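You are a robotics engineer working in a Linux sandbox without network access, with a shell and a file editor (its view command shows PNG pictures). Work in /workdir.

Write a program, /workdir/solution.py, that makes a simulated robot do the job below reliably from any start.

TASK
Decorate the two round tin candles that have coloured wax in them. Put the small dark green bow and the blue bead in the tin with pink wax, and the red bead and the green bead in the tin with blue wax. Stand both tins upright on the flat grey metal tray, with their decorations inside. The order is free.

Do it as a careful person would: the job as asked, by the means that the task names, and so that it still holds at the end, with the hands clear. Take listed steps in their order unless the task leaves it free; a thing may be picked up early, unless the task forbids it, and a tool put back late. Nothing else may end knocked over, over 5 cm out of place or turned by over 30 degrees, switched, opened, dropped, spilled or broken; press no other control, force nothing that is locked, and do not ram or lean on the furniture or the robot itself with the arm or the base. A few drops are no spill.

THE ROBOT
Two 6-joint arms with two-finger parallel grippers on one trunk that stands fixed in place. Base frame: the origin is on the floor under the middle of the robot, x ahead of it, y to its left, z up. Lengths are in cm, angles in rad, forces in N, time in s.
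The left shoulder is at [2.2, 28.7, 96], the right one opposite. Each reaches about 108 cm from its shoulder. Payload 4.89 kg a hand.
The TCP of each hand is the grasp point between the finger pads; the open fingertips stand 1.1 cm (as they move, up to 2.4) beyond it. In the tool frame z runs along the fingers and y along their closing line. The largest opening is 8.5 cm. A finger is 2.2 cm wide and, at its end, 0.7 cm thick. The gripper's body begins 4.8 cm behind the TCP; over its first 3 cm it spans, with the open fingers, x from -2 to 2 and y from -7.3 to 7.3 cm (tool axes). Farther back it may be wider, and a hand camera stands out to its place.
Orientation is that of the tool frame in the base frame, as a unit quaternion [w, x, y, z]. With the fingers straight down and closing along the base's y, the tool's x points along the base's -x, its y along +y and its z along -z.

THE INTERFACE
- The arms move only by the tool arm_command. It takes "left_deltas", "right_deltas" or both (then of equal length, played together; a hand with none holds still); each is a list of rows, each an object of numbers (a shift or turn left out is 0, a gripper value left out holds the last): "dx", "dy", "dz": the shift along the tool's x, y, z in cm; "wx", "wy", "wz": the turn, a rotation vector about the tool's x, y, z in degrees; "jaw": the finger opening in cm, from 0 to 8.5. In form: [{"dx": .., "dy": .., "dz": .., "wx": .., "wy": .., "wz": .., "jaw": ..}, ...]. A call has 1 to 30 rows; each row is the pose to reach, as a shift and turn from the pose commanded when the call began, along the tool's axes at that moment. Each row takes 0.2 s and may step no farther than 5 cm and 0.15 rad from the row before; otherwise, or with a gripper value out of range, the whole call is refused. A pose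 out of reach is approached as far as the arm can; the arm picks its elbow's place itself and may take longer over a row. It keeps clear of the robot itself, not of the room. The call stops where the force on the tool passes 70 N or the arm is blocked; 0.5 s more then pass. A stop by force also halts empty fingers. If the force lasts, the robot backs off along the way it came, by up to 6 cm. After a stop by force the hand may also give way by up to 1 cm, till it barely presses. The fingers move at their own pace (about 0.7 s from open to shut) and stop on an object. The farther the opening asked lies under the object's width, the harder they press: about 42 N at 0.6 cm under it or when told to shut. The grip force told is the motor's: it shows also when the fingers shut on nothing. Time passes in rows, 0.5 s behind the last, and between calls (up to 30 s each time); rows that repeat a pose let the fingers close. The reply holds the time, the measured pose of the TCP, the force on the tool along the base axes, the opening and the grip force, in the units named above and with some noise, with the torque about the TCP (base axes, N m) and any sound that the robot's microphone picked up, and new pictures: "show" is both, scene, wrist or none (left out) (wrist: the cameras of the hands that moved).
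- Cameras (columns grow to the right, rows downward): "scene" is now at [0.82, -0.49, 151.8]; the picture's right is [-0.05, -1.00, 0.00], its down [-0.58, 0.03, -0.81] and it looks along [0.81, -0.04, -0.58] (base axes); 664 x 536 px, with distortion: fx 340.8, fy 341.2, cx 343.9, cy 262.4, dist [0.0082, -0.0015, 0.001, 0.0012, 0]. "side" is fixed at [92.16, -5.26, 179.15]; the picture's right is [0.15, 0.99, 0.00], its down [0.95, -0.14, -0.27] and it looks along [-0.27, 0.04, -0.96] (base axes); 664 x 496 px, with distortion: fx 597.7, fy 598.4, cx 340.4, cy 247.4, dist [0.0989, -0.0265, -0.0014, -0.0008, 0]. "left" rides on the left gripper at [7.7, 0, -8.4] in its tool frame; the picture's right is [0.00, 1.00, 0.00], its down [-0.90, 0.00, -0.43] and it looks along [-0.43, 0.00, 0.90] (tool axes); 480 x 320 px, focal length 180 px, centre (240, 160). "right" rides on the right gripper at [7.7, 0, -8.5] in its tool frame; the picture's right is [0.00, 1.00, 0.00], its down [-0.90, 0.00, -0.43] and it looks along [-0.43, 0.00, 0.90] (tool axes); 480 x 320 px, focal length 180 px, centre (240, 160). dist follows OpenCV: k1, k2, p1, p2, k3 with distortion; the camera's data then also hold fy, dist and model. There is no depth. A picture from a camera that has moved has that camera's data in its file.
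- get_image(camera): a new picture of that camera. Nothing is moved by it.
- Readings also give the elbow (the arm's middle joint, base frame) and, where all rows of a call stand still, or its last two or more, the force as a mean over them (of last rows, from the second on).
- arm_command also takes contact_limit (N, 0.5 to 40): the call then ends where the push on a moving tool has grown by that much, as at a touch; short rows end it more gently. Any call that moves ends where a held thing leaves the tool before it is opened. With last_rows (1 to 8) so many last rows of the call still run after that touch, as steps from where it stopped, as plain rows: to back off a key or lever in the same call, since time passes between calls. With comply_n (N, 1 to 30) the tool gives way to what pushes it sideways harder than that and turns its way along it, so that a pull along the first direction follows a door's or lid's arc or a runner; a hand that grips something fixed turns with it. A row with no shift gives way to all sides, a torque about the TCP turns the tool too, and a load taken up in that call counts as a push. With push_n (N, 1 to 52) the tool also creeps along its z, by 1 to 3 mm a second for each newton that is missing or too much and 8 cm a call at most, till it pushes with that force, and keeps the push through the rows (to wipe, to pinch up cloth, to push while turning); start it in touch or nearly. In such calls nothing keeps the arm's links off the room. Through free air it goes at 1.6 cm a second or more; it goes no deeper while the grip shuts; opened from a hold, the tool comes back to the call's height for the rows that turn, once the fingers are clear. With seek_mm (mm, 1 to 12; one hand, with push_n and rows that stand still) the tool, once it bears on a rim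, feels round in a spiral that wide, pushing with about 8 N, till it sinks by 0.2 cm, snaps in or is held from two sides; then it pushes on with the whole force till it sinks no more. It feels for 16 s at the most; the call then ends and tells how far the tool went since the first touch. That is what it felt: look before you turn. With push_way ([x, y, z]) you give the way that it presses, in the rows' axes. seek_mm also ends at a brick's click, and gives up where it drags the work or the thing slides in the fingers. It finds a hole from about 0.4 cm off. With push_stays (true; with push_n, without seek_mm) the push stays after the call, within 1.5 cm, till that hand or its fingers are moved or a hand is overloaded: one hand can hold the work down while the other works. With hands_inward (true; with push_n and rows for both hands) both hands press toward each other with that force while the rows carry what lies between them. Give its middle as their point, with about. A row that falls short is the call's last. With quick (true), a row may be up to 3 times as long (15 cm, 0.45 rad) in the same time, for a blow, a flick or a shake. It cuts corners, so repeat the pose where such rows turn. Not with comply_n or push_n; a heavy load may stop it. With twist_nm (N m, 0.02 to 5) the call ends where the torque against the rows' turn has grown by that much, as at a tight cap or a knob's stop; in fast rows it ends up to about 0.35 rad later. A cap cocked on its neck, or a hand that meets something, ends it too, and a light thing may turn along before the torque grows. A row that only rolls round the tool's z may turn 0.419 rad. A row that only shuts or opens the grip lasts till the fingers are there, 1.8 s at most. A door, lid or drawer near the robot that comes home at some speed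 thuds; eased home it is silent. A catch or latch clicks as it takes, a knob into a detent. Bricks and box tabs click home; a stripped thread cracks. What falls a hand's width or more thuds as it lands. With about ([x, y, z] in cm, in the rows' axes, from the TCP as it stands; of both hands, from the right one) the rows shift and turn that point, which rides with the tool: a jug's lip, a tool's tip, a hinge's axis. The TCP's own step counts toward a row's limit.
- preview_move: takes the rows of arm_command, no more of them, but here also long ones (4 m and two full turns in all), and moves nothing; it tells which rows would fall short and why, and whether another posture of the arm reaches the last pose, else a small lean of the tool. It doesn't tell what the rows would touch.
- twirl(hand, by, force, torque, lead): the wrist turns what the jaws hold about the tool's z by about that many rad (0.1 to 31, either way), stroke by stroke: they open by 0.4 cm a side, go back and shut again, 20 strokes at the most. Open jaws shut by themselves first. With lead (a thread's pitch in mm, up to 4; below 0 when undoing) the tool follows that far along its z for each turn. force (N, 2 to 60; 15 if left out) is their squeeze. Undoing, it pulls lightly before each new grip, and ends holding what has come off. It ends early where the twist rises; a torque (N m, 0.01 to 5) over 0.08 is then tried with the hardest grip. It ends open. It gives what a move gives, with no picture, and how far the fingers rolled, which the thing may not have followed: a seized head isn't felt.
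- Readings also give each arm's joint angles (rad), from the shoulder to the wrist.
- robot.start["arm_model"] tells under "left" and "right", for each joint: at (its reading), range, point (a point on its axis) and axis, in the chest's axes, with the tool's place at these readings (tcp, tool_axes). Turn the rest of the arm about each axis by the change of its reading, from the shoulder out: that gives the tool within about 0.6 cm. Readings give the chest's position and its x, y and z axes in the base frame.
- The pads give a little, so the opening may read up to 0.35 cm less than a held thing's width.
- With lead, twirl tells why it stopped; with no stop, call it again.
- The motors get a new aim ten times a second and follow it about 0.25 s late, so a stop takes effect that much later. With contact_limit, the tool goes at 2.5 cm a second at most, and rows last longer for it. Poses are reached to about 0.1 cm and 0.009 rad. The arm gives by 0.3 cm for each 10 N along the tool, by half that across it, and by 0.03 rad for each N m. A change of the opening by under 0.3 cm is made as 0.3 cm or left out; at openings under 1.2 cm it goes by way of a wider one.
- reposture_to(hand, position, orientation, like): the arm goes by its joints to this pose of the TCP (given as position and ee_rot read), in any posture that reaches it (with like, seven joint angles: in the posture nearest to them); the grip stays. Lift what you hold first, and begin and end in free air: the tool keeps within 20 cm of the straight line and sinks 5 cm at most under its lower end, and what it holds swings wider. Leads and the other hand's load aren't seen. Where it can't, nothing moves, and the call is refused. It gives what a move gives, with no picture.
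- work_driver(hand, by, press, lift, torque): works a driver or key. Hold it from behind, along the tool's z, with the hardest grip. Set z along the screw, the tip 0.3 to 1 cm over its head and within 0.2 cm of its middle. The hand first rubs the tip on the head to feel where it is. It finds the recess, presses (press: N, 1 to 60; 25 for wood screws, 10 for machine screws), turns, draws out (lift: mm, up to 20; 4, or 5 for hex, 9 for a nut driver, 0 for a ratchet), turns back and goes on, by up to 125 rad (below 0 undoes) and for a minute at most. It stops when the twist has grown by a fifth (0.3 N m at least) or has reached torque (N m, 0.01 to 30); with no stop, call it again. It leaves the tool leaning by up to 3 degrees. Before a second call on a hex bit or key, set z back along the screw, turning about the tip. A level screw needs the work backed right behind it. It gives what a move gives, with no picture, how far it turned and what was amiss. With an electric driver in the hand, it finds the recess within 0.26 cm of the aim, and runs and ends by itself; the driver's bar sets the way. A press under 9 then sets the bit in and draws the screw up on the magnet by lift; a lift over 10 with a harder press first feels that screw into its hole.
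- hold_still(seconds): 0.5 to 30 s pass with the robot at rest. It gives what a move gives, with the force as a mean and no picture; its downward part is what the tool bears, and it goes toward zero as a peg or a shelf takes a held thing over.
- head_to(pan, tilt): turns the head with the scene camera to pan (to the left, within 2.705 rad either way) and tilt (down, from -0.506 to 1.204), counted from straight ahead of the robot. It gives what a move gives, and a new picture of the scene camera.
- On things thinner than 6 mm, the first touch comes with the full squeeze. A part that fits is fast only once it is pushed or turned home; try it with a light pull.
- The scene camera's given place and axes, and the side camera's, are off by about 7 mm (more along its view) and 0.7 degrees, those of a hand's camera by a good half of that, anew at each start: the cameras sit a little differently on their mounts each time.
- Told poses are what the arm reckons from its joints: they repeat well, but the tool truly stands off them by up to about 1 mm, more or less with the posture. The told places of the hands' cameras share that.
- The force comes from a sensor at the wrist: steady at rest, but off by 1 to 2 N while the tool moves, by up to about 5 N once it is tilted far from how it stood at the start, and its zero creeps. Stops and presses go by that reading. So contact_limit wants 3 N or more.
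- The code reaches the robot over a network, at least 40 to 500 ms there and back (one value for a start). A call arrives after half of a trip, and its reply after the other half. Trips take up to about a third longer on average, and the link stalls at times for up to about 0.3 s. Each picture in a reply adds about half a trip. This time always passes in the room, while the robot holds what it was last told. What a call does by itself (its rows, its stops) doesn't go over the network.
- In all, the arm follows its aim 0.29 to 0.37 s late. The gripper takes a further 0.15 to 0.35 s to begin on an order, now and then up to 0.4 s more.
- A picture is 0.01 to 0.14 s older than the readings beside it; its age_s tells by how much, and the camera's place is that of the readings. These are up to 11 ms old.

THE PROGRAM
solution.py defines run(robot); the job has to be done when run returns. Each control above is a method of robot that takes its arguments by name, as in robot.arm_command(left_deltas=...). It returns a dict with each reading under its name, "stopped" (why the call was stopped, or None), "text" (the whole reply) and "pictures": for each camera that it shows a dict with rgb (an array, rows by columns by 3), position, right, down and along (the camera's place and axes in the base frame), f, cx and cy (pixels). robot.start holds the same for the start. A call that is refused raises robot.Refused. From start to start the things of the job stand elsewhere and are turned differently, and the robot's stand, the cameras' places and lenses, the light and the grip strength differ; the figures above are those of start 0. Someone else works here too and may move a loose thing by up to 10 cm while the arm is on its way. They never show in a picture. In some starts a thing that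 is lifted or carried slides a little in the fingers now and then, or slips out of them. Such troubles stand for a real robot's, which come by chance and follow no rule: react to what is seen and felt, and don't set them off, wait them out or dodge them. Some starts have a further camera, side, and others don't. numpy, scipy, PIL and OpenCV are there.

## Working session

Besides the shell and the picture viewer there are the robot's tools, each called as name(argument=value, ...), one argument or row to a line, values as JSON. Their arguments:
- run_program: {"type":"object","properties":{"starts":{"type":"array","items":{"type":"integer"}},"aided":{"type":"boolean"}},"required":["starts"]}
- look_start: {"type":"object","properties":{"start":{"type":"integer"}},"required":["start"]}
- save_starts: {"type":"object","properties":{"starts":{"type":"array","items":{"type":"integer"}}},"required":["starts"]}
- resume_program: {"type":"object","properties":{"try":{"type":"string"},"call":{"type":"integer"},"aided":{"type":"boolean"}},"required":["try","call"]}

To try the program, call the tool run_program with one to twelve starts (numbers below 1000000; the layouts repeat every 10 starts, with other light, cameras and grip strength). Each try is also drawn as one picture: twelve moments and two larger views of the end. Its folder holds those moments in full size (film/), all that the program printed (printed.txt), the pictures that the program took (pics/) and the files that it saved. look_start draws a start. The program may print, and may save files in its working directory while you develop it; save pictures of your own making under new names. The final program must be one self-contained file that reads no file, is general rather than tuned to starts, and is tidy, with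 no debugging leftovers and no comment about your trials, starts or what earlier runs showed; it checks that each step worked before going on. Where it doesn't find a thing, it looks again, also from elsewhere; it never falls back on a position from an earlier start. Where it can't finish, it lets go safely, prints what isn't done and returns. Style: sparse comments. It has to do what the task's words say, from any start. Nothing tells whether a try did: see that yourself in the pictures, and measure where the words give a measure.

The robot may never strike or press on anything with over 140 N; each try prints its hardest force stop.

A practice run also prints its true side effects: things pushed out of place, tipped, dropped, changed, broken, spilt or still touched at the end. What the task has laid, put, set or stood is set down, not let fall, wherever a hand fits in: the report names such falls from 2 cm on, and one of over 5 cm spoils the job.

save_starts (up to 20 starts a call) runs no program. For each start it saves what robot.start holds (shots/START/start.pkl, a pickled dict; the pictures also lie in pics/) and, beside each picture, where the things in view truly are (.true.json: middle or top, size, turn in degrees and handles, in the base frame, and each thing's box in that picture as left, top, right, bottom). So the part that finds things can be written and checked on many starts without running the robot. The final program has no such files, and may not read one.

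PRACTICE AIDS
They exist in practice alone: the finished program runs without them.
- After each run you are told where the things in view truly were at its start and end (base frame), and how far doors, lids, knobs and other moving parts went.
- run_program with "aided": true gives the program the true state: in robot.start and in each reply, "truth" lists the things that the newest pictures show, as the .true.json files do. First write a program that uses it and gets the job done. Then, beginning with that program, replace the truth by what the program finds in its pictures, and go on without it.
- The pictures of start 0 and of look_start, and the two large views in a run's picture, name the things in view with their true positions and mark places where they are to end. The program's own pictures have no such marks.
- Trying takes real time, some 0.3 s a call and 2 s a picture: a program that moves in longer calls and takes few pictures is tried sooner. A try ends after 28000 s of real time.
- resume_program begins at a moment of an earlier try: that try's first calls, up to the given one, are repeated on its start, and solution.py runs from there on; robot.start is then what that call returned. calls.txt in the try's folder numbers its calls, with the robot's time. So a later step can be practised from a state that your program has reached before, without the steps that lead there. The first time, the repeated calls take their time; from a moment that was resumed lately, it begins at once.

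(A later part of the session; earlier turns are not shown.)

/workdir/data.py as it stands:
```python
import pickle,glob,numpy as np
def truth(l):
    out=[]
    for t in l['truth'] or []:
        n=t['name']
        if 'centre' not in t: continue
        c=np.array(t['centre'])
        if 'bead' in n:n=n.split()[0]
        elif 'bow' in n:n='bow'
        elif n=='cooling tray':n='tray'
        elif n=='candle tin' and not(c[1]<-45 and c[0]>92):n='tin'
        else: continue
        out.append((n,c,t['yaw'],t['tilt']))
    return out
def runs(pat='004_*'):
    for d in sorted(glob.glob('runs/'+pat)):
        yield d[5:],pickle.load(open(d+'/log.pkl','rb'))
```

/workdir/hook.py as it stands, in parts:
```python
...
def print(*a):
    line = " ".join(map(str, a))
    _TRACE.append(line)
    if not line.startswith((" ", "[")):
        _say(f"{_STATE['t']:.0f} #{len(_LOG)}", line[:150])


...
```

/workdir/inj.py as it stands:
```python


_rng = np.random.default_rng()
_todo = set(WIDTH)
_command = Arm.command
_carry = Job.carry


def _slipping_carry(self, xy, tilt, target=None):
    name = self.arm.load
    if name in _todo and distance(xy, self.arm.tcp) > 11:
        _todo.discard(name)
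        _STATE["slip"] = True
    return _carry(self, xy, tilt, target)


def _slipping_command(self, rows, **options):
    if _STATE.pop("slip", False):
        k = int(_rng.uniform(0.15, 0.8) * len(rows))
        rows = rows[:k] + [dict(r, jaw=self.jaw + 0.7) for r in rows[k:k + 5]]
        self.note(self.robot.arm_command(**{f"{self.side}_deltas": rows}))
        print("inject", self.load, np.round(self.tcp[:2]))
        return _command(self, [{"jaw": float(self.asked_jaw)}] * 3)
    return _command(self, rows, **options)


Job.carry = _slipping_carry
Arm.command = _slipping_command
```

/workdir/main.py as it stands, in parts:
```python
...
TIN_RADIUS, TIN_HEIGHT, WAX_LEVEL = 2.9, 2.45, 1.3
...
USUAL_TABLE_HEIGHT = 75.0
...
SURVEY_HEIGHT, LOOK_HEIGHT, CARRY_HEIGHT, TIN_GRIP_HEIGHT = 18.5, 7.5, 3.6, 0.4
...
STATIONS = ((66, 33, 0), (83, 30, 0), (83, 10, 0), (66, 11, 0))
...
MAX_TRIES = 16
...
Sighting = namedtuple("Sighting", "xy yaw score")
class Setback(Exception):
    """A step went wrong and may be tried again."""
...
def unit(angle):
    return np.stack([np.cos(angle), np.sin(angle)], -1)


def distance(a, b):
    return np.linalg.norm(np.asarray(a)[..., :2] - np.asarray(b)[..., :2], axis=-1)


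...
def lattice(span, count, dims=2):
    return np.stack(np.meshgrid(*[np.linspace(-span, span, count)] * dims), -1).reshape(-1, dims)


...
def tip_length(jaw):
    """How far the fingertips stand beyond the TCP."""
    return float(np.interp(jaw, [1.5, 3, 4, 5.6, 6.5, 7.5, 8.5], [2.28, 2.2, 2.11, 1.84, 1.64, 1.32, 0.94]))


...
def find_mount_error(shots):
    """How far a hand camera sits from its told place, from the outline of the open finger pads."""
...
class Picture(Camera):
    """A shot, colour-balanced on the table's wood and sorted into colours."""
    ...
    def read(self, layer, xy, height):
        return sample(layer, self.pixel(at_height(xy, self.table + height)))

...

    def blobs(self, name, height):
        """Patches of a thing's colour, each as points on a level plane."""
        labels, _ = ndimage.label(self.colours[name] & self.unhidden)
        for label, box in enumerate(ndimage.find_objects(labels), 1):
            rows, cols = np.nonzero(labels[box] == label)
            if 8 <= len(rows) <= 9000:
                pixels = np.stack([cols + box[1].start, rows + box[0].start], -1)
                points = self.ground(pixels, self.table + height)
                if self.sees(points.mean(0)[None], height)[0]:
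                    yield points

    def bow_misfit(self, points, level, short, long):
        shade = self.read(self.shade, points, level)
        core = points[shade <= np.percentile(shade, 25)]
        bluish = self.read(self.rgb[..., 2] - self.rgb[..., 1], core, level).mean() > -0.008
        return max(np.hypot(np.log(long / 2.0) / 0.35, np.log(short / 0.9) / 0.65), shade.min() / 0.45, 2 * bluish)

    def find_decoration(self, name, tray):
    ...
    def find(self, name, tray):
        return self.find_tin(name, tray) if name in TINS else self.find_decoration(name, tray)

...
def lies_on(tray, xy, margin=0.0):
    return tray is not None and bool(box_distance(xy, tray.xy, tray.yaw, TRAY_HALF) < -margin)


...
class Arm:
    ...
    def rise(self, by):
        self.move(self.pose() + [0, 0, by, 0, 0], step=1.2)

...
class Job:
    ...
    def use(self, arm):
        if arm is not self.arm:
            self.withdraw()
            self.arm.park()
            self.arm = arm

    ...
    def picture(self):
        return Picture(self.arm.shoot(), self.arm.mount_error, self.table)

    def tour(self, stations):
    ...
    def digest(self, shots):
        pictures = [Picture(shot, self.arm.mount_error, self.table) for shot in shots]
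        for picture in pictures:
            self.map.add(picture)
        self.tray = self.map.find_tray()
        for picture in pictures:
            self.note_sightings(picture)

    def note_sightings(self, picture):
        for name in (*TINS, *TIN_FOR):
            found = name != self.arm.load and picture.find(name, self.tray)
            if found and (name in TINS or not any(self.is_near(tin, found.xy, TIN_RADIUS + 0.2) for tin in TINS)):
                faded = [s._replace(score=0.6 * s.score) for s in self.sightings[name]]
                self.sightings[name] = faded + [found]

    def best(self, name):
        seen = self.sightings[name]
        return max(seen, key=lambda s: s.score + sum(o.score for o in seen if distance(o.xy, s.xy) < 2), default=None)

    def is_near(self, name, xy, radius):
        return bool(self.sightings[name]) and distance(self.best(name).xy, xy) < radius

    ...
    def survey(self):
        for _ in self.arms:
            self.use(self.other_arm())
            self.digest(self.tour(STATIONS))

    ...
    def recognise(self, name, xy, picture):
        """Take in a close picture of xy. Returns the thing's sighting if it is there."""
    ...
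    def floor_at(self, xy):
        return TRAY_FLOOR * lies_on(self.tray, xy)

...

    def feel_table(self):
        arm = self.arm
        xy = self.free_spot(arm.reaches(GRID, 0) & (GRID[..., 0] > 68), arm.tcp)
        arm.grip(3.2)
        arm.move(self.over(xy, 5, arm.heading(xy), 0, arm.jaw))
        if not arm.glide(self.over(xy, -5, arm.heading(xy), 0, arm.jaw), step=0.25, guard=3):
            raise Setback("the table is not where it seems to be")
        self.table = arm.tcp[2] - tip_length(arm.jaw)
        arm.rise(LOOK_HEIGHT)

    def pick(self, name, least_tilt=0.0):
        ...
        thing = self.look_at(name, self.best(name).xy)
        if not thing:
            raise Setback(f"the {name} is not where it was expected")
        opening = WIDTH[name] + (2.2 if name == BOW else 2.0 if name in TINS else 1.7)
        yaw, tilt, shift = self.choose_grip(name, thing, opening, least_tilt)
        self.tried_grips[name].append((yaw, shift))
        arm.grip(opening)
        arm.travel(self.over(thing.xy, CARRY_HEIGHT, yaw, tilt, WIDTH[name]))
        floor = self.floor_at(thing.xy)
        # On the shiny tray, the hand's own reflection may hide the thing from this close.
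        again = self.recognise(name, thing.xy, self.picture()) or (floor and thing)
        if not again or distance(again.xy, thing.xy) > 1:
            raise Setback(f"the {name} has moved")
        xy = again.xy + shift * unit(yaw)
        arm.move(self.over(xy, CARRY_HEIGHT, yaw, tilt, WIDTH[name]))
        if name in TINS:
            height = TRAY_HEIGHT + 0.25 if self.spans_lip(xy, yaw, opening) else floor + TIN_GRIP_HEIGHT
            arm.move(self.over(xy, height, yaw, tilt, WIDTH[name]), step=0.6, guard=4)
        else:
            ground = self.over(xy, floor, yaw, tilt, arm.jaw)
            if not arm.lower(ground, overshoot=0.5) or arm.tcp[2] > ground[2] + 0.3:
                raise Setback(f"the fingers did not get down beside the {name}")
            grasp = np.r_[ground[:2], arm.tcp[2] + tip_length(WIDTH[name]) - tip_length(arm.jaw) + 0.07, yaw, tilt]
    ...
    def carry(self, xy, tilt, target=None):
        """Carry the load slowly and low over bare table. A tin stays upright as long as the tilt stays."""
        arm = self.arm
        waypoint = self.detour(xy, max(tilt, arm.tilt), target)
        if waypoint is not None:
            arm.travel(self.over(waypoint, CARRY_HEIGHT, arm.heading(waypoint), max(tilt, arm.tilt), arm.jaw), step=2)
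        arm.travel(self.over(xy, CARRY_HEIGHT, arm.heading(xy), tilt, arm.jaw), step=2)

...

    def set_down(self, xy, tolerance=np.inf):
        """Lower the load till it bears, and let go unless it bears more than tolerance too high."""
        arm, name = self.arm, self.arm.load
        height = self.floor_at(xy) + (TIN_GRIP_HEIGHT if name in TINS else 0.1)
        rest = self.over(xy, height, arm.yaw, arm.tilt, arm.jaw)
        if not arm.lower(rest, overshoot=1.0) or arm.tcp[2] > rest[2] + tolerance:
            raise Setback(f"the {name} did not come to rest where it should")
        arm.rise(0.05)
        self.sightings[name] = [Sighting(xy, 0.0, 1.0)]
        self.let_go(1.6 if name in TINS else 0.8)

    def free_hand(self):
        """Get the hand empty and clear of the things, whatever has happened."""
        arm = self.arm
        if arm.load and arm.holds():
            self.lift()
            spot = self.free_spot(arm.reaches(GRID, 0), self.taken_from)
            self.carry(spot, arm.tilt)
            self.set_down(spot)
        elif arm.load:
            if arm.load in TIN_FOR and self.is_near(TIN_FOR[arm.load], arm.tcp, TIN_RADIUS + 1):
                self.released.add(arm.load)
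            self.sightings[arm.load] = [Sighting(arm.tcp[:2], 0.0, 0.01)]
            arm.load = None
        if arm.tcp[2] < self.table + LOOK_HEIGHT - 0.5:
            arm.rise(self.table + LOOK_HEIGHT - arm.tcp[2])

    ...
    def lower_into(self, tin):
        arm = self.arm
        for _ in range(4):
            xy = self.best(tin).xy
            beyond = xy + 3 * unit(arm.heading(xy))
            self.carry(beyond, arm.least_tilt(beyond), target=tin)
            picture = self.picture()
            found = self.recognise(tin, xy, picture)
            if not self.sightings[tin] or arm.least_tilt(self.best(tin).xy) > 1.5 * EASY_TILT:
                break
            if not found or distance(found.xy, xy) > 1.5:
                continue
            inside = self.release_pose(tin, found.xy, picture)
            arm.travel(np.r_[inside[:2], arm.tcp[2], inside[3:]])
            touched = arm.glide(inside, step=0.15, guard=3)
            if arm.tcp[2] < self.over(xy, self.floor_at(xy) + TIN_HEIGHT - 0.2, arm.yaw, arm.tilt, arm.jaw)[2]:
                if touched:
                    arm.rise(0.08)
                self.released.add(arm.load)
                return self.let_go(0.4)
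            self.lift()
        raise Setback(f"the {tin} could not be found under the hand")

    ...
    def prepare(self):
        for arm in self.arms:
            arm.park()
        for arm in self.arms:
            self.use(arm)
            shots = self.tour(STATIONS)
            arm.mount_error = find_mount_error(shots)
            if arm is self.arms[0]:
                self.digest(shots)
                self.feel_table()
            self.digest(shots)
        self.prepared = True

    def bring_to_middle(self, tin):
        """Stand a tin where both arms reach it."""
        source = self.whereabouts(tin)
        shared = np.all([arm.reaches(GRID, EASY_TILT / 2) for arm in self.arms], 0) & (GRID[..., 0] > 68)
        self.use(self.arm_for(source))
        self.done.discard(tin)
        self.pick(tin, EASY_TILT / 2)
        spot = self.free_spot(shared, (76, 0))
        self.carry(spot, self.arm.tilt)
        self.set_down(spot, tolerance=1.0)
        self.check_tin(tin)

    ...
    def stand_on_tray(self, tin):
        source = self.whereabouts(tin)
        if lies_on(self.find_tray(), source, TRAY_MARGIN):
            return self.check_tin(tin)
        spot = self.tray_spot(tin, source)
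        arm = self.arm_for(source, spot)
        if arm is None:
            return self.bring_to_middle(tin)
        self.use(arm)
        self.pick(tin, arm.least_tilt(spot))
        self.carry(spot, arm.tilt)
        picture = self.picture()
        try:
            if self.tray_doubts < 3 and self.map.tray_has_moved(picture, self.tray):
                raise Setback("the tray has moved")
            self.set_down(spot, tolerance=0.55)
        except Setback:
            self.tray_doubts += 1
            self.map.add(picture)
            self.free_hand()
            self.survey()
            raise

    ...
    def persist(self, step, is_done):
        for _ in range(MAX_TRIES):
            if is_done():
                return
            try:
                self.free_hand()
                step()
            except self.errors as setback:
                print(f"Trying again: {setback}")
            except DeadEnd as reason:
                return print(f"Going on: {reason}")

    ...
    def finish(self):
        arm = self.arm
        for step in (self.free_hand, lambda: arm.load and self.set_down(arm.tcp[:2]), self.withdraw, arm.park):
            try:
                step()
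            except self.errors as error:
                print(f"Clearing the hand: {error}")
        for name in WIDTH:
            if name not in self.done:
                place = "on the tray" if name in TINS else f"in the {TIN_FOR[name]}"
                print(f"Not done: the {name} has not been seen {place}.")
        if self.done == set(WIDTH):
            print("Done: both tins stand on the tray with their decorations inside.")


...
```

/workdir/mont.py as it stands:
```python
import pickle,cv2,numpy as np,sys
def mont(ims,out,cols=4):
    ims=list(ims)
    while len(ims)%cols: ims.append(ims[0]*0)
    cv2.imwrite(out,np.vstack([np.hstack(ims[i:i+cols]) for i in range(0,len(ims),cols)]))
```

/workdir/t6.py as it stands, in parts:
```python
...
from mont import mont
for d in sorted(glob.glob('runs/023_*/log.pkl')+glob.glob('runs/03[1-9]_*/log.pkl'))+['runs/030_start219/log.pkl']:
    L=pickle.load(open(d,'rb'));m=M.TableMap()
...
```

View /workdir/v/a.png

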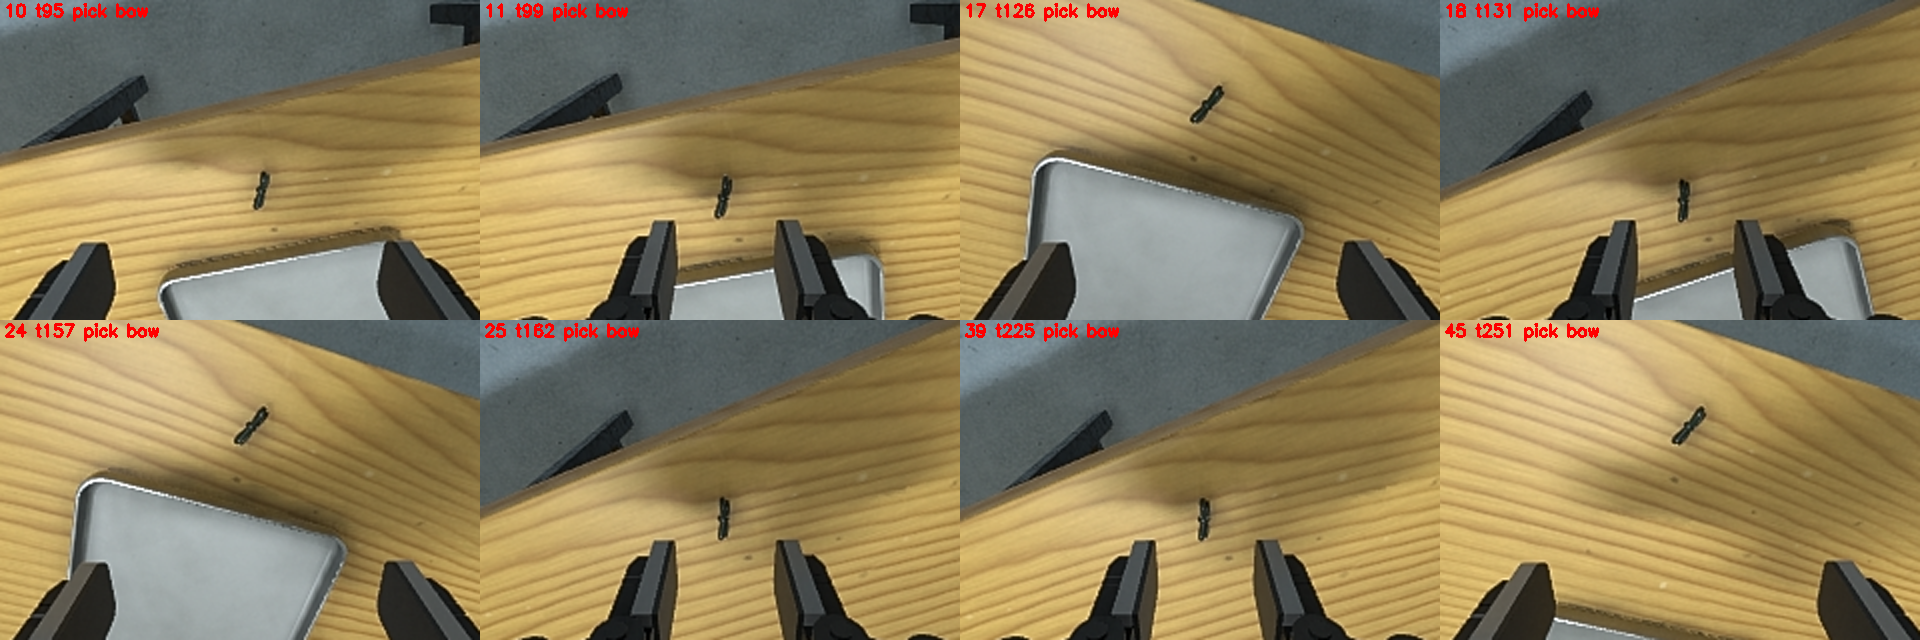

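```bash
cd /workdir; python3 ev.py main '031*' '032_start2[12][127]' 2>&1 | tail -11 | grep "bow\|FP"; python3 - <<'E'
s=open('main.py').read()
def rep(a,b,n=1):
    global s
    assert s.count(a)==n,(a,s.count(a))
    s=s.replace(a,b)
rep('''        return max(np.hypot(np.log(long / 2.0) / 0.35, np.log(short / 0.9) / 0.65), shade.min() / 0.45, 2 * bluish)
''','''        # On its edge, the bow is only half as wide.
        width = np.log(short / 0.9) / (0.65 if short > 0.9 else 1.1)
        return max(np.hypot(np.log(long / 2.0) / 0.35, width), shade.min() / 0.45, 2 * bluish)
''')
rep('''    def blobs(self, name, height):''','''    def is_bare(self, xy):
        return self.read(self.wood, xy + lattice(0.6, 9), 0.3).mean() > 0.85

    def blobs(self, name, height):''')
rep('''        floor = self.floor_at(thing.xy)
        # On the shiny tray, the hand's own reflection may hide the thing from this close.
        again = self.recognise(name, thing.xy, self.picture()) or (floor and thing)
        if not again or distance(again.xy, thing.xy) > 1:
            raise Setback(f"the {name} has moved")
        xy = again.xy + shift * unit(yaw)
''','''        picture = self.picture()
        self.recognise(name, thing.xy, picture)
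        if not self.sightings[name] and not picture.is_bare(thing.xy):
            # From this close, the hand's shadow or reflection may hide the thing's outline.
            self.sightings[name] = [thing]
        if not self.is_near(name, thing.xy, 1):
            raise Setback(f"the {name} has moved")
        xy, floor = self.best(name).xy + shift * unit(yaw), self.floor_at(thing.xy)
''')
rep('''    def feel_table(self):
        arm = self.arm
''','''    def feel_table(self):
        """The height at which the fingertips meet the table at a free place."""
        arm = self.arm
''')
rep('''        self.table = arm.tcp[2] - tip_length(arm.jaw)
        arm.rise(LOOK_HEIGHT)
''','''        height = arm.tcp[2] - tip_length(arm.jaw)
        arm.rise(LOOK_HEIGHT)
        return height
''')
rep('''        for arm in self.arms:
            self.use(arm)
            shots = self.tour(STATIONS)
            arm.mount_error = find_mount_error(shots)
            if arm is self.arms[0]:
                self.digest(shots)
                self.feel_table()
            self.digest(shots)
        self.prepared = True
''','''        heights = []
        for arm in self.arms:
            self.use(arm)
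            shots = self.tour(STATIONS)
            arm.mount_error = find_mount_error(shots)
            self.digest(shots)
            heights.append(self.feel_table())
        # If the heights differ, one hand has met something that was put in its way.
        self.table = np.mean(heights) if np.ptp(heights) < 0.25 else min(heights)
        if max(abs(np.array(heights) - USUAL_TABLE_HEIGHT)) > 0.4:
            self.survey()
        self.prepared = True
''')
rep('''        for _ in range(MAX_TRIES):
            if is_done():
                return
            try:
                self.free_hand()
                step()
            except self.errors as setback:
''','''        setbacks = 0
        for _ in range(MAX_TRIES):
            if is_done():
                return
            try:
                self.free_hand()
                if setbacks >= 3 and self.prepared:
                    setbacks = 0
                    self.survey()
                step()
            except self.errors as setback:
                setbacks += 1
''')
rep('def set_down(self, xy, tolerance=np.inf):','def set_down(self, xy, tolerance=0.55):')
rep('''            self.carry(spot, arm.tilt)
            self.set_down(spot)
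''','''            self.carry(spot, arm.tilt)
            self.set_down(spot, tolerance=np.inf)
''')
rep('self.set_down(spot, tolerance=1.0)','self.set_down(spot)')
rep('self.set_down(spot, tolerance=0.55)','self.set_down(spot)')
rep('self.set_down(arm.tcp[:2])','self.set_down(arm.tcp[:2], np.inf)')
open('main.py','w').write(s)
E
python3 ev.py main '031*' '032_start2[12][127]' 2>&1 | tail -11 | grep "bow\|FP"
```

```text
('bow', 'close') 38 err [0.1  0.28 0.31] rad -0.01 yaw [1.75 3.92 4.83] miss 11 / 49
('bow', 'survey') 52 err [0.19 0.53 0.59] rad 0.07 yaw [ 1.85  9.01 11.3 ] miss 7 / 51
{('FP', 'bow'): 6, ('FP', 'green bead'): 2, ('FP', 'blue bead'): 1, ('FP', 'blue tin'): 3} 38
('bow', 'close') 47 err [0.12 0.3  0.32] rad 0.04 yaw [1.12 3.8  4.83] miss 2 / 49
('bow', 'survey') 55 err [0.19 0.52 0.59] rad 0.08 yaw [ 1.81  8.96 11.3 ] miss 4 / 51
{('FP', 'bow'): 8, ('FP', 'green bead'): 2, ('FP', 'blue bead'): 1, ('FP', 'blue tin'): 3} 28
```

View /workdir/v/a.png

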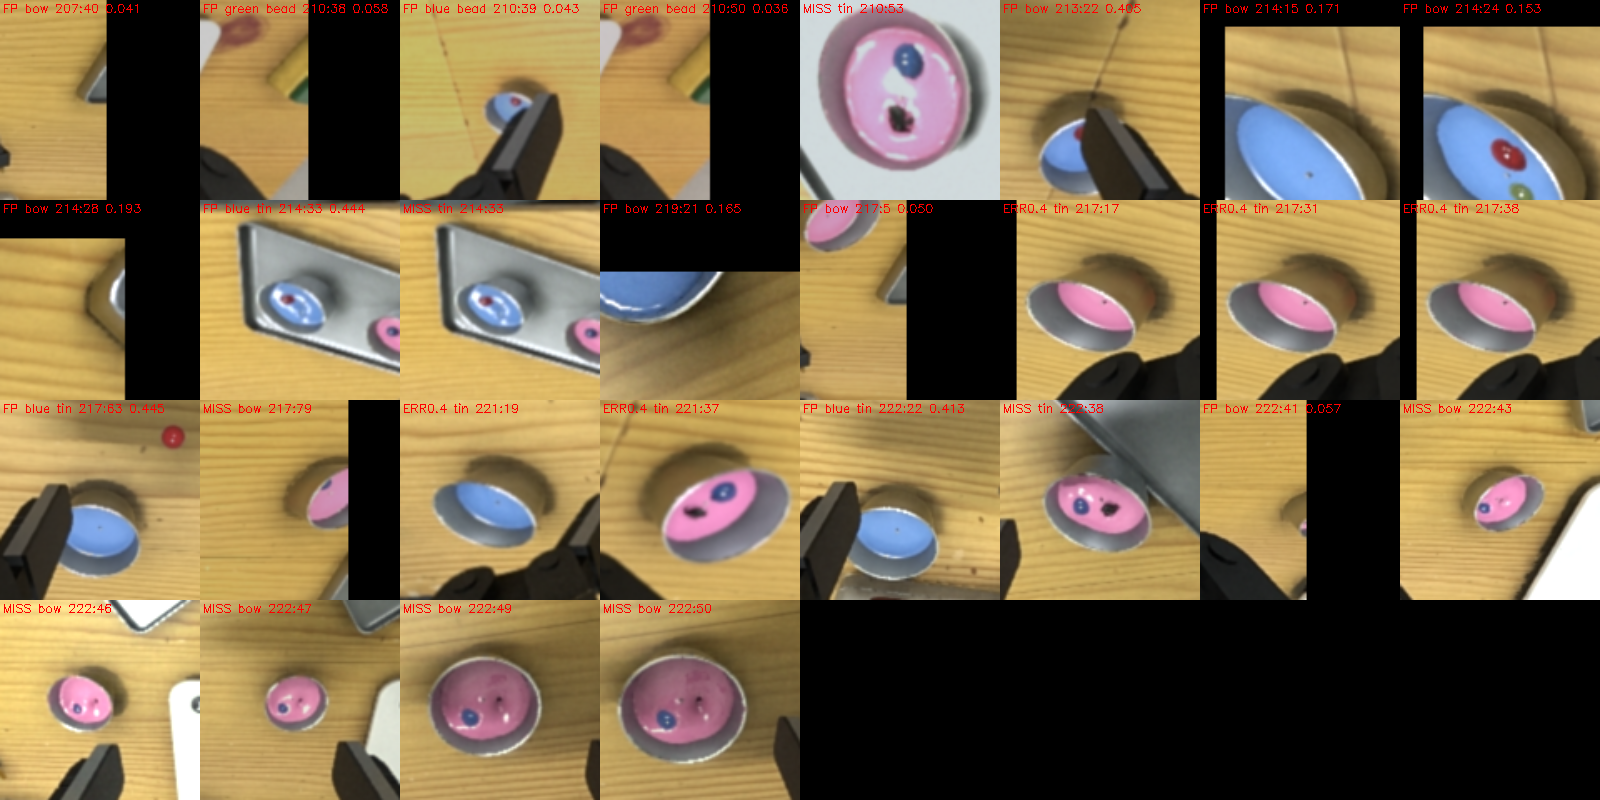

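```bash
cd /workdir; cat > t7.py <<'E'
import sys,pickle,glob,numpy as np,cv2
import main as M
from data import truth
from multiprocessing import Pool
def one(d):
    L=pickle.load(open(d,'rb'));out=[]
    if len(L)<9 or 'shot' not in L[0] or '218' in d: return out
    err={h:M.find_mount_error([l['shot'] for l in L[:8] if l['hand']==h]) for h in('left','right')}
    for i,l in enumerate(L):
        T=truth(l);tr=[t for t in T if t[0]=='tray']
        tray=M.Sighting(tr[0][1][:2],np.radians(tr[0][2]+90),1) if tr else None
        P=M.Picture(l['shot'],err[l['hand']],75.05);s=P.find('bow',tray)
        if not s: continue
        b=[t for t in T if t[0]=='bow'];ok=bool(b) and M.distance(b[0][1],s.xy)<1.3
        pts=s.xy+M.lattice(1,21);lev=.15+.4*M.lies_on(tray,s.xy);pts=pts[P.read(P.colours['bow'],pts,lev)>.5]
        if len(pts)<4: continue
        sh=P.read(P.shade,pts,lev);core=pts[sh<=np.percentile(sh,25)]
        r,g,bl=(P.read(P.rgb[...,c],core,lev).mean() for c in range(3))
        dt=min([M.distance(t[1],s.xy) for t in T if t[0]=='tin'],default=99)
        out.append((ok,np.linalg.norm(np.r_[s.xy,75]-P.eye),(r-g)/g,sh.min(),s.score,dt))
    return out
R=np.array(sum(Pool(4).map(one,glob.glob('runs/012_*/log.pkl')+glob.glob('runs/023_*/log.pkl')+glob.glob('runs/03[1-9]_*/log.pkl')),[]))
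np.set_printoptions(precision=2,suppress=True,linewidth=150)
for lo,hi in((0,20),(20,28),(28,36),(36,99)):
    m=(R[:,0]==1)&(R[:,1]>lo)&(R[:,1]<=hi);print(lo,hi,m.sum(),'redness',np.percentile(R[m,2],[0,50,90,98,100]),'shade',np.percentile(R[m,3],[50,98,100]))
F=R[R[:,0]==0];print(F[np.argsort(F[:,1]),1:])
E
python3 t7.py
```

```text
0 20 87 redness [-0.13 -0.06 -0.    0.02  0.06] shade [0.23 0.29 0.32]
20 28 16 redness [-0.08  0.04  0.09  0.12  0.13] shade [0.27 0.33 0.33]
28 36 85 redness [-0.1   0.06  0.15  0.18  0.2 ] shade [0.25 0.4  0.43]
36 99 64 redness [-0.07  0.11  0.19  0.23  0.24] shade [0.26 0.37 0.39]
[[13.41  0.21  0.23  0.13  2.52]
 [14.13  0.22  0.45  0.17  2.91]
 [19.63  0.21  0.42  0.17  2.57]
 [19.76  0.22  0.43  0.15  2.62]
 [19.93  0.22  0.39  0.39  2.92]
 [20.36  0.25  0.37  0.41  2.87]
 [21.54  0.16  0.45  0.1   2.56]
 [21.6   0.21  0.4   0.33  2.94]
 [23.13  0.28  0.47  0.19 14.78]
 [23.59  0.27  0.45  0.19 16.27]
 [25.03  0.21  0.44  0.19  2.58]
 [25.24  0.2   0.37  0.22  2.64]
 [26.19  0.22  0.45  0.19  2.52]
 [26.75 -0.04  0.29  0.15  2.74]
 [30.33 -0.05  0.28  0.22  2.47]
 [30.42  0.1   0.33  0.15 20.16]
 [35.02  0.14  0.37  0.21  2.8 ]
 [35.54  0.14  0.36  0.15  2.26]
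 [48.8   0.    0.36  0.07 69.2 ]
 [49.46  0.27  0.43  0.11 15.34]
 [50.64 -0.17  0.41  0.07 39.7 ]
 [52.71  0.01  0.29  0.04  7.25]
 [53.33 -0.01  0.34  0.05 16.12]
 [62.    0.23  0.53  0.06  2.25]]
```

```bash
cd /workdir; sed -i 's/found.xy, TIN_RADIUS + 0.2) for tin/found.xy, TIN_RADIUS + 0.35) for tin/' main.py; grep -c "TIN_RADIUS + 0.35" main.py; cp main.py main_v4.py; cat main.py hook.py inj.py > solution.py; python3 -c "import solution"
```

```text
1
```

run_program(
  starts=[218,223,224,225,226,220],
  aided=true,
)

```text
start 218: the program ran to its end; ended at 1003 s after 427 calls; force stops 0; side effects: none; picture: runs/033_start218/film.png
truly, at the start (base frame, cm): green resin bow middle [73.5, -19.5, 75.2], turned 168.0 degrees; candle tin middle [69.3, -8.4, 76.3], turned 104.0 degrees; blue glass bead middle [79.2, -0.6, 75.7], turned -41.0 degrees; cooling tray middle [77.5, 14.4, 75.6], turned -50.0 degrees; red glass bead middle [87.0, -6.0, 75.7], turned 99.0 degrees; candle tin middle [86.6, -12.5, 76.3], turned -32.0 degrees; green glass bead middle [77.6, -21.6, 75.6], turned 50.0 degrees; cream glass bead middle [78.0, -30.0, 75.5], turned -90.0 degrees
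truly, at the end (base frame, cm): green resin bow middle [73.5, -19.5, 75.2], turned 168.0 degrees; candle tin middle [69.3, -8.4, 76.3], turned 104.0 degrees; blue glass bead middle [79.2, -0.6, 75.7], turned -41.0 degrees; cooling tray middle [77.5, 14.4, 75.6], turned -50.0 degrees; red glass bead middle [87.0, -6.0, 75.7], turned 99.0 degrees; candle tin middle [86.6, -12.5, 76.3], turned -32.0 degrees; green glass bead middle [77.6, -21.6, 75.6], turned 50.0 degrees
truly, parts that move: kitchen scale tare button slides from 0 (shut) to 2 (open) mm: -0 at the start, -0 to -0 on the way, -0 at the end; green socket button slides from 0 (shut) to 3 (open) mm: -0 at the start, -0 to -0 on the way, -0 at the end; orange socket button slides from 0 (shut) to 3 (open) mm: -0 at the start, -0 to -0 on the way, -0 at the end; hot plate dial turns from 0 (shut) to 243 (open) degrees: 0 at the start, 0 to 0 on the way, 0 at the end; blue socket button slides from 0 (shut) to 3 (open) mm: -0 at the start, -0 to -0 on the way, -0 at the end; yellow socket button slides from 0 (shut) to 3 (open) mm: -0 at the start, -0 to -0 on the way, -0 at the end; red socket button slides from 0 (shut) to 3 (open) mm: -0 at the start, -0 to -0 on the way, -0 at the end
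57 #8 Trying again: there is no free place on the table
117 #16 Trying again: there is no free place on the table
178 #24 Trying again: there is no free place on the table
240 #32 Trying again: there is no free place on the table
303 #40 Trying again: there is no free place on the table
366 #48 Trying again: there is no free place on the table
427 #56 Trying again: there is no free place on the table
490 #64 Trying again: there is no free place on the table
553 #72 Trying again: there is no free place on the table
615 #80 Trying again: there is no free place on the table
679 #88 Trying again: there is no free place on the table
741 #96 Trying again: there is no free place on the table
802 #104 Trying again: there is no free place on the table
865 #112 Trying again: there is no free place on the table
930 #120 Trying again: there is no free place on the table
994 #128 Trying again: there is no free place on the table
1002 #128 Not done: the bow has not been seen in the pink tin.
1002 #128 Not done: the blue bead has not been seen in the pink tin.
1002 #128 Not done: the red bead has not been seen in the blue tin.
1002 #128 Not done: the green bead has not been seen in the blue tin.
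1002 #128 Not done: the pink tin has not been seen on the tray.
1002 #128 Not done: the blue tin has not been seen on the tray.

start 223: the program ran to its end; ended at 564 s after 308 calls; force stops 0; side effects: none; picture: runs/033_start223/film.png
truly, at the start (base frame, cm): green resin bow middle [87.1, 12.2, 75.2], turned 177.0 degrees; candle tin middle [86.4, -7.3, 76.3], turned -25.0 degrees; blue glass bead middle [61.9, -16.8, 75.7], turned -9.0 degrees; cooling tray middle [74.3, 19.9, 75.6], turned -165.0 degrees; red glass bead middle [77.1, -34.2, 75.7], turned 43.0 degrees; candle tin middle [75.9, -12.0, 76.3], turned -22.0 degrees; green glass bead middle [71.5, -19.9, 75.6], turned -64.0 degrees; cream glass bead middle [73.0, -25.0, 75.5], turned -90.0 degrees; hot plate dial middle [97.5, -47.1, 77.8], turned to 0.0 degrees (shut 0.0, open 243.0); steel stirring spoon middle [102.8, -43.9, 85.8], turned 28.0 degrees; kitchen scale tare button middle [88.9, 27.5, 76.9], slid to -0.0 (shut 0.0, open 0.2); steel melting pot middle [101.9, -42.1, 85.0], turned -97.0 degrees; blue socket button middle [102.6, -20.8, 78.1], slid to -0.0 (shut 0.0, open 0.3); candle tin middle [97.5, -56.2, 76.3], turned -90.0 degrees; hot plate middle [106.0, -43.4, 78.5], turned -91.0 degrees; hot plate plug middle [106.2, -23.0, 79.1], turned -95.0 degrees
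truly, at the end (base frame, cm): green resin bow middle [72.2, 24.2, 76.6], turned -153.0 degrees; candle tin middle [72.9, 24.7, 76.7], turned -10.0 degrees; blue glass bead middle [74.1, 24.8, 76.5], turned 42.0 degrees; cooling tray middle [74.3, 19.9, 75.6], turned -165.0 degrees; red glass bead middle [74.7, 14.8, 76.5], turned 139.0 degrees; candle tin middle [75.6, 15.4, 76.7], turned 13.0 degrees; green glass bead middle [75.9, 16.4, 76.4], turned -95.0 degrees
truly, parts that move: hot plate dial turns from 0 (shut) to 243 (open) degrees: 0 at the start, 0 to 0 on the way, 0 at the end; kitchen scale tare button slides from 0 (shut) to 2 (open) mm: -0 at the start, -0 to -0 on the way, -0 at the end; blue socket button slides from 0 (shut) to 3 (open) mm: -0 at the start, -0 to -0 on the way, -0 at the end; orange socket button slides from 0 (shut) to 3 (open) mm: -0 at the start, -0 to -0 on the way, -0 at the end; red socket button slides from 0 (shut) to 3 (open) mm: -0 at the start, -0 to -0 on the way, -0 at the end; green socket button slides from 0 (shut) to 3 (open) mm: -0 at the start, -0 to -0 on the way, -0 at the end; yellow socket button slides from 0 (shut) to 3 (open) mm: -0 at the start, -0 to -0 on the way, -0 at the end
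99 #10 inject bow [88. -1.]
101 #10 Trying again: the bow slipped out of the fingers
122 #12 Trying again: the bow is not where it was expected
190 #18 inject blue bead [69. -9.]
192 #18 Trying again: the blue bead slipped out of the fingers
260 #24 inject red bead [ 78. -22.]
261 #24 Trying again: the red bead slipped out of the fingers
268 #26 Trying again: the red bead is not where it was expected
329 #32 inject green bead [ 74. -17.]
331 #32 Trying again: the green bead slipped out of the fingers
400 #38 inject pink tin [82.  3.]
402 #38 Trying again: the pink tin slipped out of the fingers
409 #40 Trying again: the pink tin is not where it was expected
472 #46 inject blue tin [76.  8.]
473 #46 Trying again: the blue tin slipped out of the fingers
480 #48 Trying again: the blue tin is not where it was expected
564 #63 Done: both tins stand on the tray with their decorations inside.

start 224: the program ran to its end; ended at 699 s after 308 calls; force stops 0; side effects: none; picture: runs/033_start224/film.png
truly, at the start (base frame, cm): green resin bow middle [78.6, -20.6, 75.2], turned -42.0 degrees; candle tin middle [91.7, -3.9, 76.3], turned -155.0 degrees; blue glass bead middle [87.6, -28.3, 75.7], turned 11.0 degrees; cooling tray middle [75.3, 8.6, 75.6], turned 156.0 degrees; red glass bead middle [67.9, -27.3, 75.7], turned 166.0 degrees; candle tin middle [89.3, -18.6, 76.3], turned -127.0 degrees; green glass bead middle [80.5, -9.8, 75.6], turned 64.0 degrees; kitchen scale tare button middle [93.9, 22.5, 76.9], slid to -0.0 (shut 0.0, open 0.2); cream glass bead middle [78.0, -30.0, 75.5], turned -90.0 degrees
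truly, at the end (base frame, cm): green resin bow middle [78.0, 13.0, 76.5], turned -151.0 degrees; candle tin middle [77.0, 12.5, 76.7], turned -143.0 degrees; blue glass bead middle [76.2, 12.1, 76.5], turned -67.0 degrees; cooling tray middle [75.3, 8.6, 75.6], turned 156.0 degrees; red glass bead middle [71.8, 3.3, 76.5], turned -74.0 degrees; candle tin middle [73.1, 3.8, 76.7], turned -121.0 degrees; green glass bead middle [74.5, 4.4, 76.4], turned -44.0 degrees
truly, parts that move: kitchen scale tare button slides from 0 (shut) to 2 (open) mm: -0 at the start, -0 to -0 on the way, -0 at the end; orange socket button slides from 0 (shut) to 3 (open) mm: -0 at the start, -0 to -0 on the way, -0 at the end; red socket button slides from 0 (shut) to 3 (open) mm: -0 at the start, -0 to -0 on the way, -0 at the end; green socket button slides from 0 (shut) to 3 (open) mm: -0 at the start, -0 to -0 on the way, -0 at the end; yellow socket button slides from 0 (shut) to 3 (open) mm: -0 at the start, -0 to -0 on the way, -0 at the end; hot plate dial turns from 0 (shut) to 243 (open) degrees: 0 at the start, 0 to 0 on the way, 0 at the end; blue socket button slides from 0 (shut) to 3 (open) mm: -0 at the start, -0 to -0 on the way, -0 at the end
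110 #10 inject bow [89. -9.]
112 #10 Trying again: the bow slipped out of the fingers
122 #12 Trying again: the bow is not where it was expected
206 #18 inject blue bead [ 85. -24.]
208 #18 Trying again: the blue bead slipped out of the fingers
294 #24 inject red bead [ 76. -24.]
297 #24 Trying again: the red bead slipped out of the fingers
306 #26 Trying again: the red bead is not where it was expected
385 #32 inject green bead [ 86. -14.]
387 #32 Trying again: the green bead slipped out of the fingers
396 #34 Trying again: the green bead is not where it was expected
468 #40 inject pink tin [87.  1.]
470 #40 Trying again: the pink tin slipped out of the fingers
495 #42 Trying again: the pink tin is not where it was expected
579 #48 inject blue tin [81. -7.]
581 #48 Trying again: the blue tin slipped out of the fingers
590 #50 Trying again: the blue tin is not where it was expected
698 #64 Done: both tins stand on the tray with their decorations inside.

start 225: the program ran to its end; ended at 567 s after 315 calls; force stops 0; side effects: none; picture: runs/033_start225/film.png
truly, at the start (base frame, cm): green resin bow middle [81.3, -7.7, 75.2], turned -109.0 degrees; candle tin middle [77.2, 9.6, 76.3], turned -91.0 degrees; blue glass bead middle [81.2, 2.8, 75.7], turned 148.0 degrees; cooling tray middle [77.4, 34.7, 75.6], turned -68.0 degrees; red glass bead middle [74.3, -33.9, 75.7], turned -44.0 degrees; candle tin middle [87.1, -22.9, 76.3], turned 161.0 degrees; green glass bead middle [72.7, -14.4, 75.6], turned -2.0 degrees; cream glass bead middle [78.0, -25.0, 75.5], turned -90.0 degrees
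truly, at the end (base frame, cm): green resin bow middle [82.7, 36.5, 76.4], turned -111.0 degrees; candle tin middle [81.8, 36.3, 76.7], turned -46.0 degrees; blue glass bead middle [81.3, 35.6, 76.5], turned -178.0 degrees; cooling tray middle [77.4, 34.7, 75.6], turned -68.0 degrees; red glass bead middle [71.8, 32.5, 76.5], turned 47.0 degrees; candle tin middle [72.9, 32.8, 76.7], turned -177.0 degrees; green glass bead middle [73.6, 33.5, 76.4], turned -124.0 degrees
truly, parts that move: kitchen scale tare button slides from 0 (shut) to 2 (open) mm: -0 at the start, -0 to -0 on the way, -0 at the end; orange socket button slides from 0 (shut) to 3 (open) mm: -0 at the start, -0 to -0 on the way, -0 at the end; red socket button slides from 0 (shut) to 3 (open) mm: -0 at the start, -0 to -0 on the way, -0 at the end; green socket button slides from 0 (shut) to 3 (open) mm: -0 at the start, -0 to -0 on the way, -0 at the end; yellow socket button slides from 0 (shut) to 3 (open) mm: -0 at the start, -0 to -0 on the way, -0 at the end; hot plate dial turns from 0 (shut) to 243 (open) degrees: 0 at the start, 0 to 0 on the way, 0 at the end; blue socket button slides from 0 (shut) to 3 (open) mm: -0 at the start, -0 to -0 on the way, -0 at the end
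87 #10 inject bow [80. -5.]
89 #10 Trying again: the bow slipped out of the fingers
97 #12 Trying again: the bow is not where it was expected
200 #22 inject red bead [ 84. -27.]
202 #22 Trying again: the red bead slipped out of the fingers
208 #24 Trying again: the red bead is not where it was expected
268 #30 inject green bead [ 84. -20.]
270 #30 Trying again: the green bead slipped out of the fingers
277 #32 Trying again: the green bead is not where it was expected
341 #38 inject pink tin [81. 29.]
342 #38 Trying again: the pink tin slipped out of the fingers
349 #40 Trying again: the pink tin is not where it was expected
407 #46 inject blue tin [80. -8.]
409 #46 Trying again: the blue tin slipped out of the fingers
428 #48 Trying again: the blue tin is not where it was expected
567 #65 Done: both tins stand on the tray with their decorations inside.

start 226: the program ran to its end; ended at 697 s after 333 calls; force stops 0; side effects: none; picture: runs/033_start226/film.png
truly, at the start (base frame, cm): green resin bow middle [75.6, -16.5, 75.2], turned 169.0 degrees; candle tin middle [90.6, -0.2, 76.3], turned -127.0 degrees; blue glass bead middle [69.1, -5.1, 75.7], turned -52.0 degrees; cooling tray middle [74.2, 20.6, 75.6], turned -70.0 degrees; red glass bead middle [75.8, -21.1, 75.7], turned 83.0 degrees; candle tin middle [96.2, -27.4, 76.3], turned 90.0 degrees; green glass bead middle [82.1, -13.3, 75.6], turned 98.0 degrees; kitchen scale tare button middle [93.9, 27.5, 76.9], slid to -0.0 (shut 0.0, open 0.2); cream glass bead middle [78.0, -25.0, 75.5], turned -90.0 degrees
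truly, at the end (base frame, cm): green resin bow middle [69.9, 19.9, 76.4], turned -178.0 degrees; candle tin middle [69.9, 18.9, 76.7], turned -112.0 degrees; blue glass bead middle [69.2, 17.7, 76.5], turned 14.0 degrees; cooling tray middle [74.2, 20.6, 75.6], turned -70.0 degrees; red glass bead middle [78.0, 21.5, 76.5], turned -164.0 degrees; candle tin middle [78.9, 22.1, 76.7], turned 125.0 degrees; green glass bead middle [79.6, 22.5, 76.4], turned 87.0 degrees
truly, parts that move: kitchen scale tare button slides from 0 (shut) to 2 (open) mm: -0 at the start, -0 to -0 on the way, -0 at the end; orange socket button slides from 0 (shut) to 3 (open) mm: -0 at the start, -0 to -0 on the way, -0 at the end; red socket button slides from 0 (shut) to 3 (open) mm: -0 at the start, -0 to -0 on the way, -0 at the end; green socket button slides from 0 (shut) to 3 (open) mm: -0 at the start, -0 to -0 on the way, -0 at the end; yellow socket button slides from 0 (shut) to 3 (open) mm: -0 at the start, -0 to -0 on the way, -0 at the end; hot plate dial turns from 0 (shut) to 243 (open) degrees: 0 at the start, 0 to 0 on the way, 0 at the end; blue socket button slides from 0 (shut) to 3 (open) mm: -0 at the start, -0 to -0 on the way, -0 at the end
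102 #10 inject bow [ 79. -10.]
104 #10 Trying again: the bow slipped out of the fingers
181 #16 inject blue bead [80. -3.]
183 #16 Trying again: the blue bead slipped out of the fingers
191 #18 Trying again: the blue bead is not where it was expected
268 #24 inject red bead [ 92. -25.]
270 #24 Trying again: the red bead slipped out of the fingers
279 #26 Trying again: the red bead is not where it was expected
352 #32 inject green bead [ 88. -18.]
354 #32 Trying again: the green bead slipped out of the fingers
362 #34 Trying again: the green bead is not where it was expected
431 #40 inject pink tin [81.  8.]
433 #40 Trying again: the pink tin slipped out of the fingers
457 #42 Trying again: the pink tin is not where it was expected
534 #49 inject blue tin [ 83. -21.]
536 #49 Trying again: the blue tin slipped out of the fingers
544 #51 Trying again: the blue tin is not where it was expected
697 #69 Done: both tins stand on the tray with their decorations inside.

start 220: the program ran to its end; ended at 721 s after 347 calls; force stops 0; side effects: none; picture: runs/033_start220/film.png
truly, at the start (base frame, cm): green resin bow middle [66.3, -9.6, 75.2], turned 121.0 degrees; candle tin middle [90.2, 1.7, 76.3], turned 45.0 degrees; blue glass bead middle [73.8, -14.9, 75.7], turned 53.0 degrees; cooling tray middle [73.5, 31.2, 75.6], turned -63.0 degrees; red glass bead middle [71.2, 5.5, 75.7], turned 115.0 degrees; candle tin middle [82.3, -33.3, 76.3], turned 172.0 degrees; green glass bead middle [85.4, -22.4, 75.6], turned -16.0 degrees; cream glass bead middle [78.0, -25.0, 75.5], turned -90.0 degrees; kitchen scale tare button middle [93.9, 27.5, 76.9], slid to -0.0 (shut 0.0, open 0.2)
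truly, at the end (base frame, cm): green resin bow middle [78.0, 32.1, 76.0], turned -179.0 degrees; candle tin middle [77.5, 33.1, 76.7], turned 53.0 degrees; blue glass bead middle [76.3, 33.9, 76.4], turned 140.0 degrees; cooling tray middle [73.5, 31.2, 75.6], turned -63.0 degrees; red glass bead middle [68.0, 28.3, 76.5], turned -32.0 degrees; candle tin middle [69.0, 28.9, 76.7], turned -138.0 degrees; green glass bead middle [69.8, 29.3, 76.4], turned -10.0 degrees
truly, parts that move: kitchen scale tare button slides from 0 (shut) to 2 (open) mm: -0 at the start, -0 to -0 on the way, -0 at the end; orange socket button slides from 0 (shut) to 3 (open) mm: -0 at the start, -0 to -0 on the way, -0 at the end; red socket button slides from 0 (shut) to 3 (open) mm: -0 at the start, -0 to -0 on the way, -0 at the end; green socket button slides from 0 (shut) to 3 (open) mm: -0 at the start, -0 to -0 on the way, -0 at the end; hot plate dial turns from 0 (shut) to 243 (open) degrees: 0 at the start, 0 to 0 on the way, 0 at the end; blue socket button slides from 0 (shut) to 3 (open) mm: -0 at the start, -0 to -0 on the way, -0 at the end; yellow socket button slides from 0 (shut) to 3 (open) mm: -0 at the start, -0 to -0 on the way, -0 at the end
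110 #10 Trying again: the fingers missed the bow
121 #12 Trying again: the bow is not where it was expected
146 #14 inject bow [83. -1.]
148 #14 Trying again: the bow slipped out of the fingers
225 #24 Trying again: the bow slipped out of the fingers
259 #27 inject blue bead [87. -4.]
261 #27 Trying again: the blue bead slipped out of the fingers
269 #29 Trying again: the blue bead is not where it was expected
350 #35 inject red bead [74. -4.]
352 #35 Trying again: the red bead slipped out of the fingers
360 #37 Trying again: the red bead is not where it was expected
483 #47 inject pink tin [77. 18.]
485 #47 Trying again: the pink tin slipped out of the fingers
494 #49 Trying again: the pink tin is not where it was expected
561 #55 inject blue tin [ 83. -27.]
563 #55 Trying again: the blue tin slipped out of the fingers
571 #57 Trying again: the blue tin is not where it was expected
721 #74 Done: both tins stand on the tray with their decorations inside.
```

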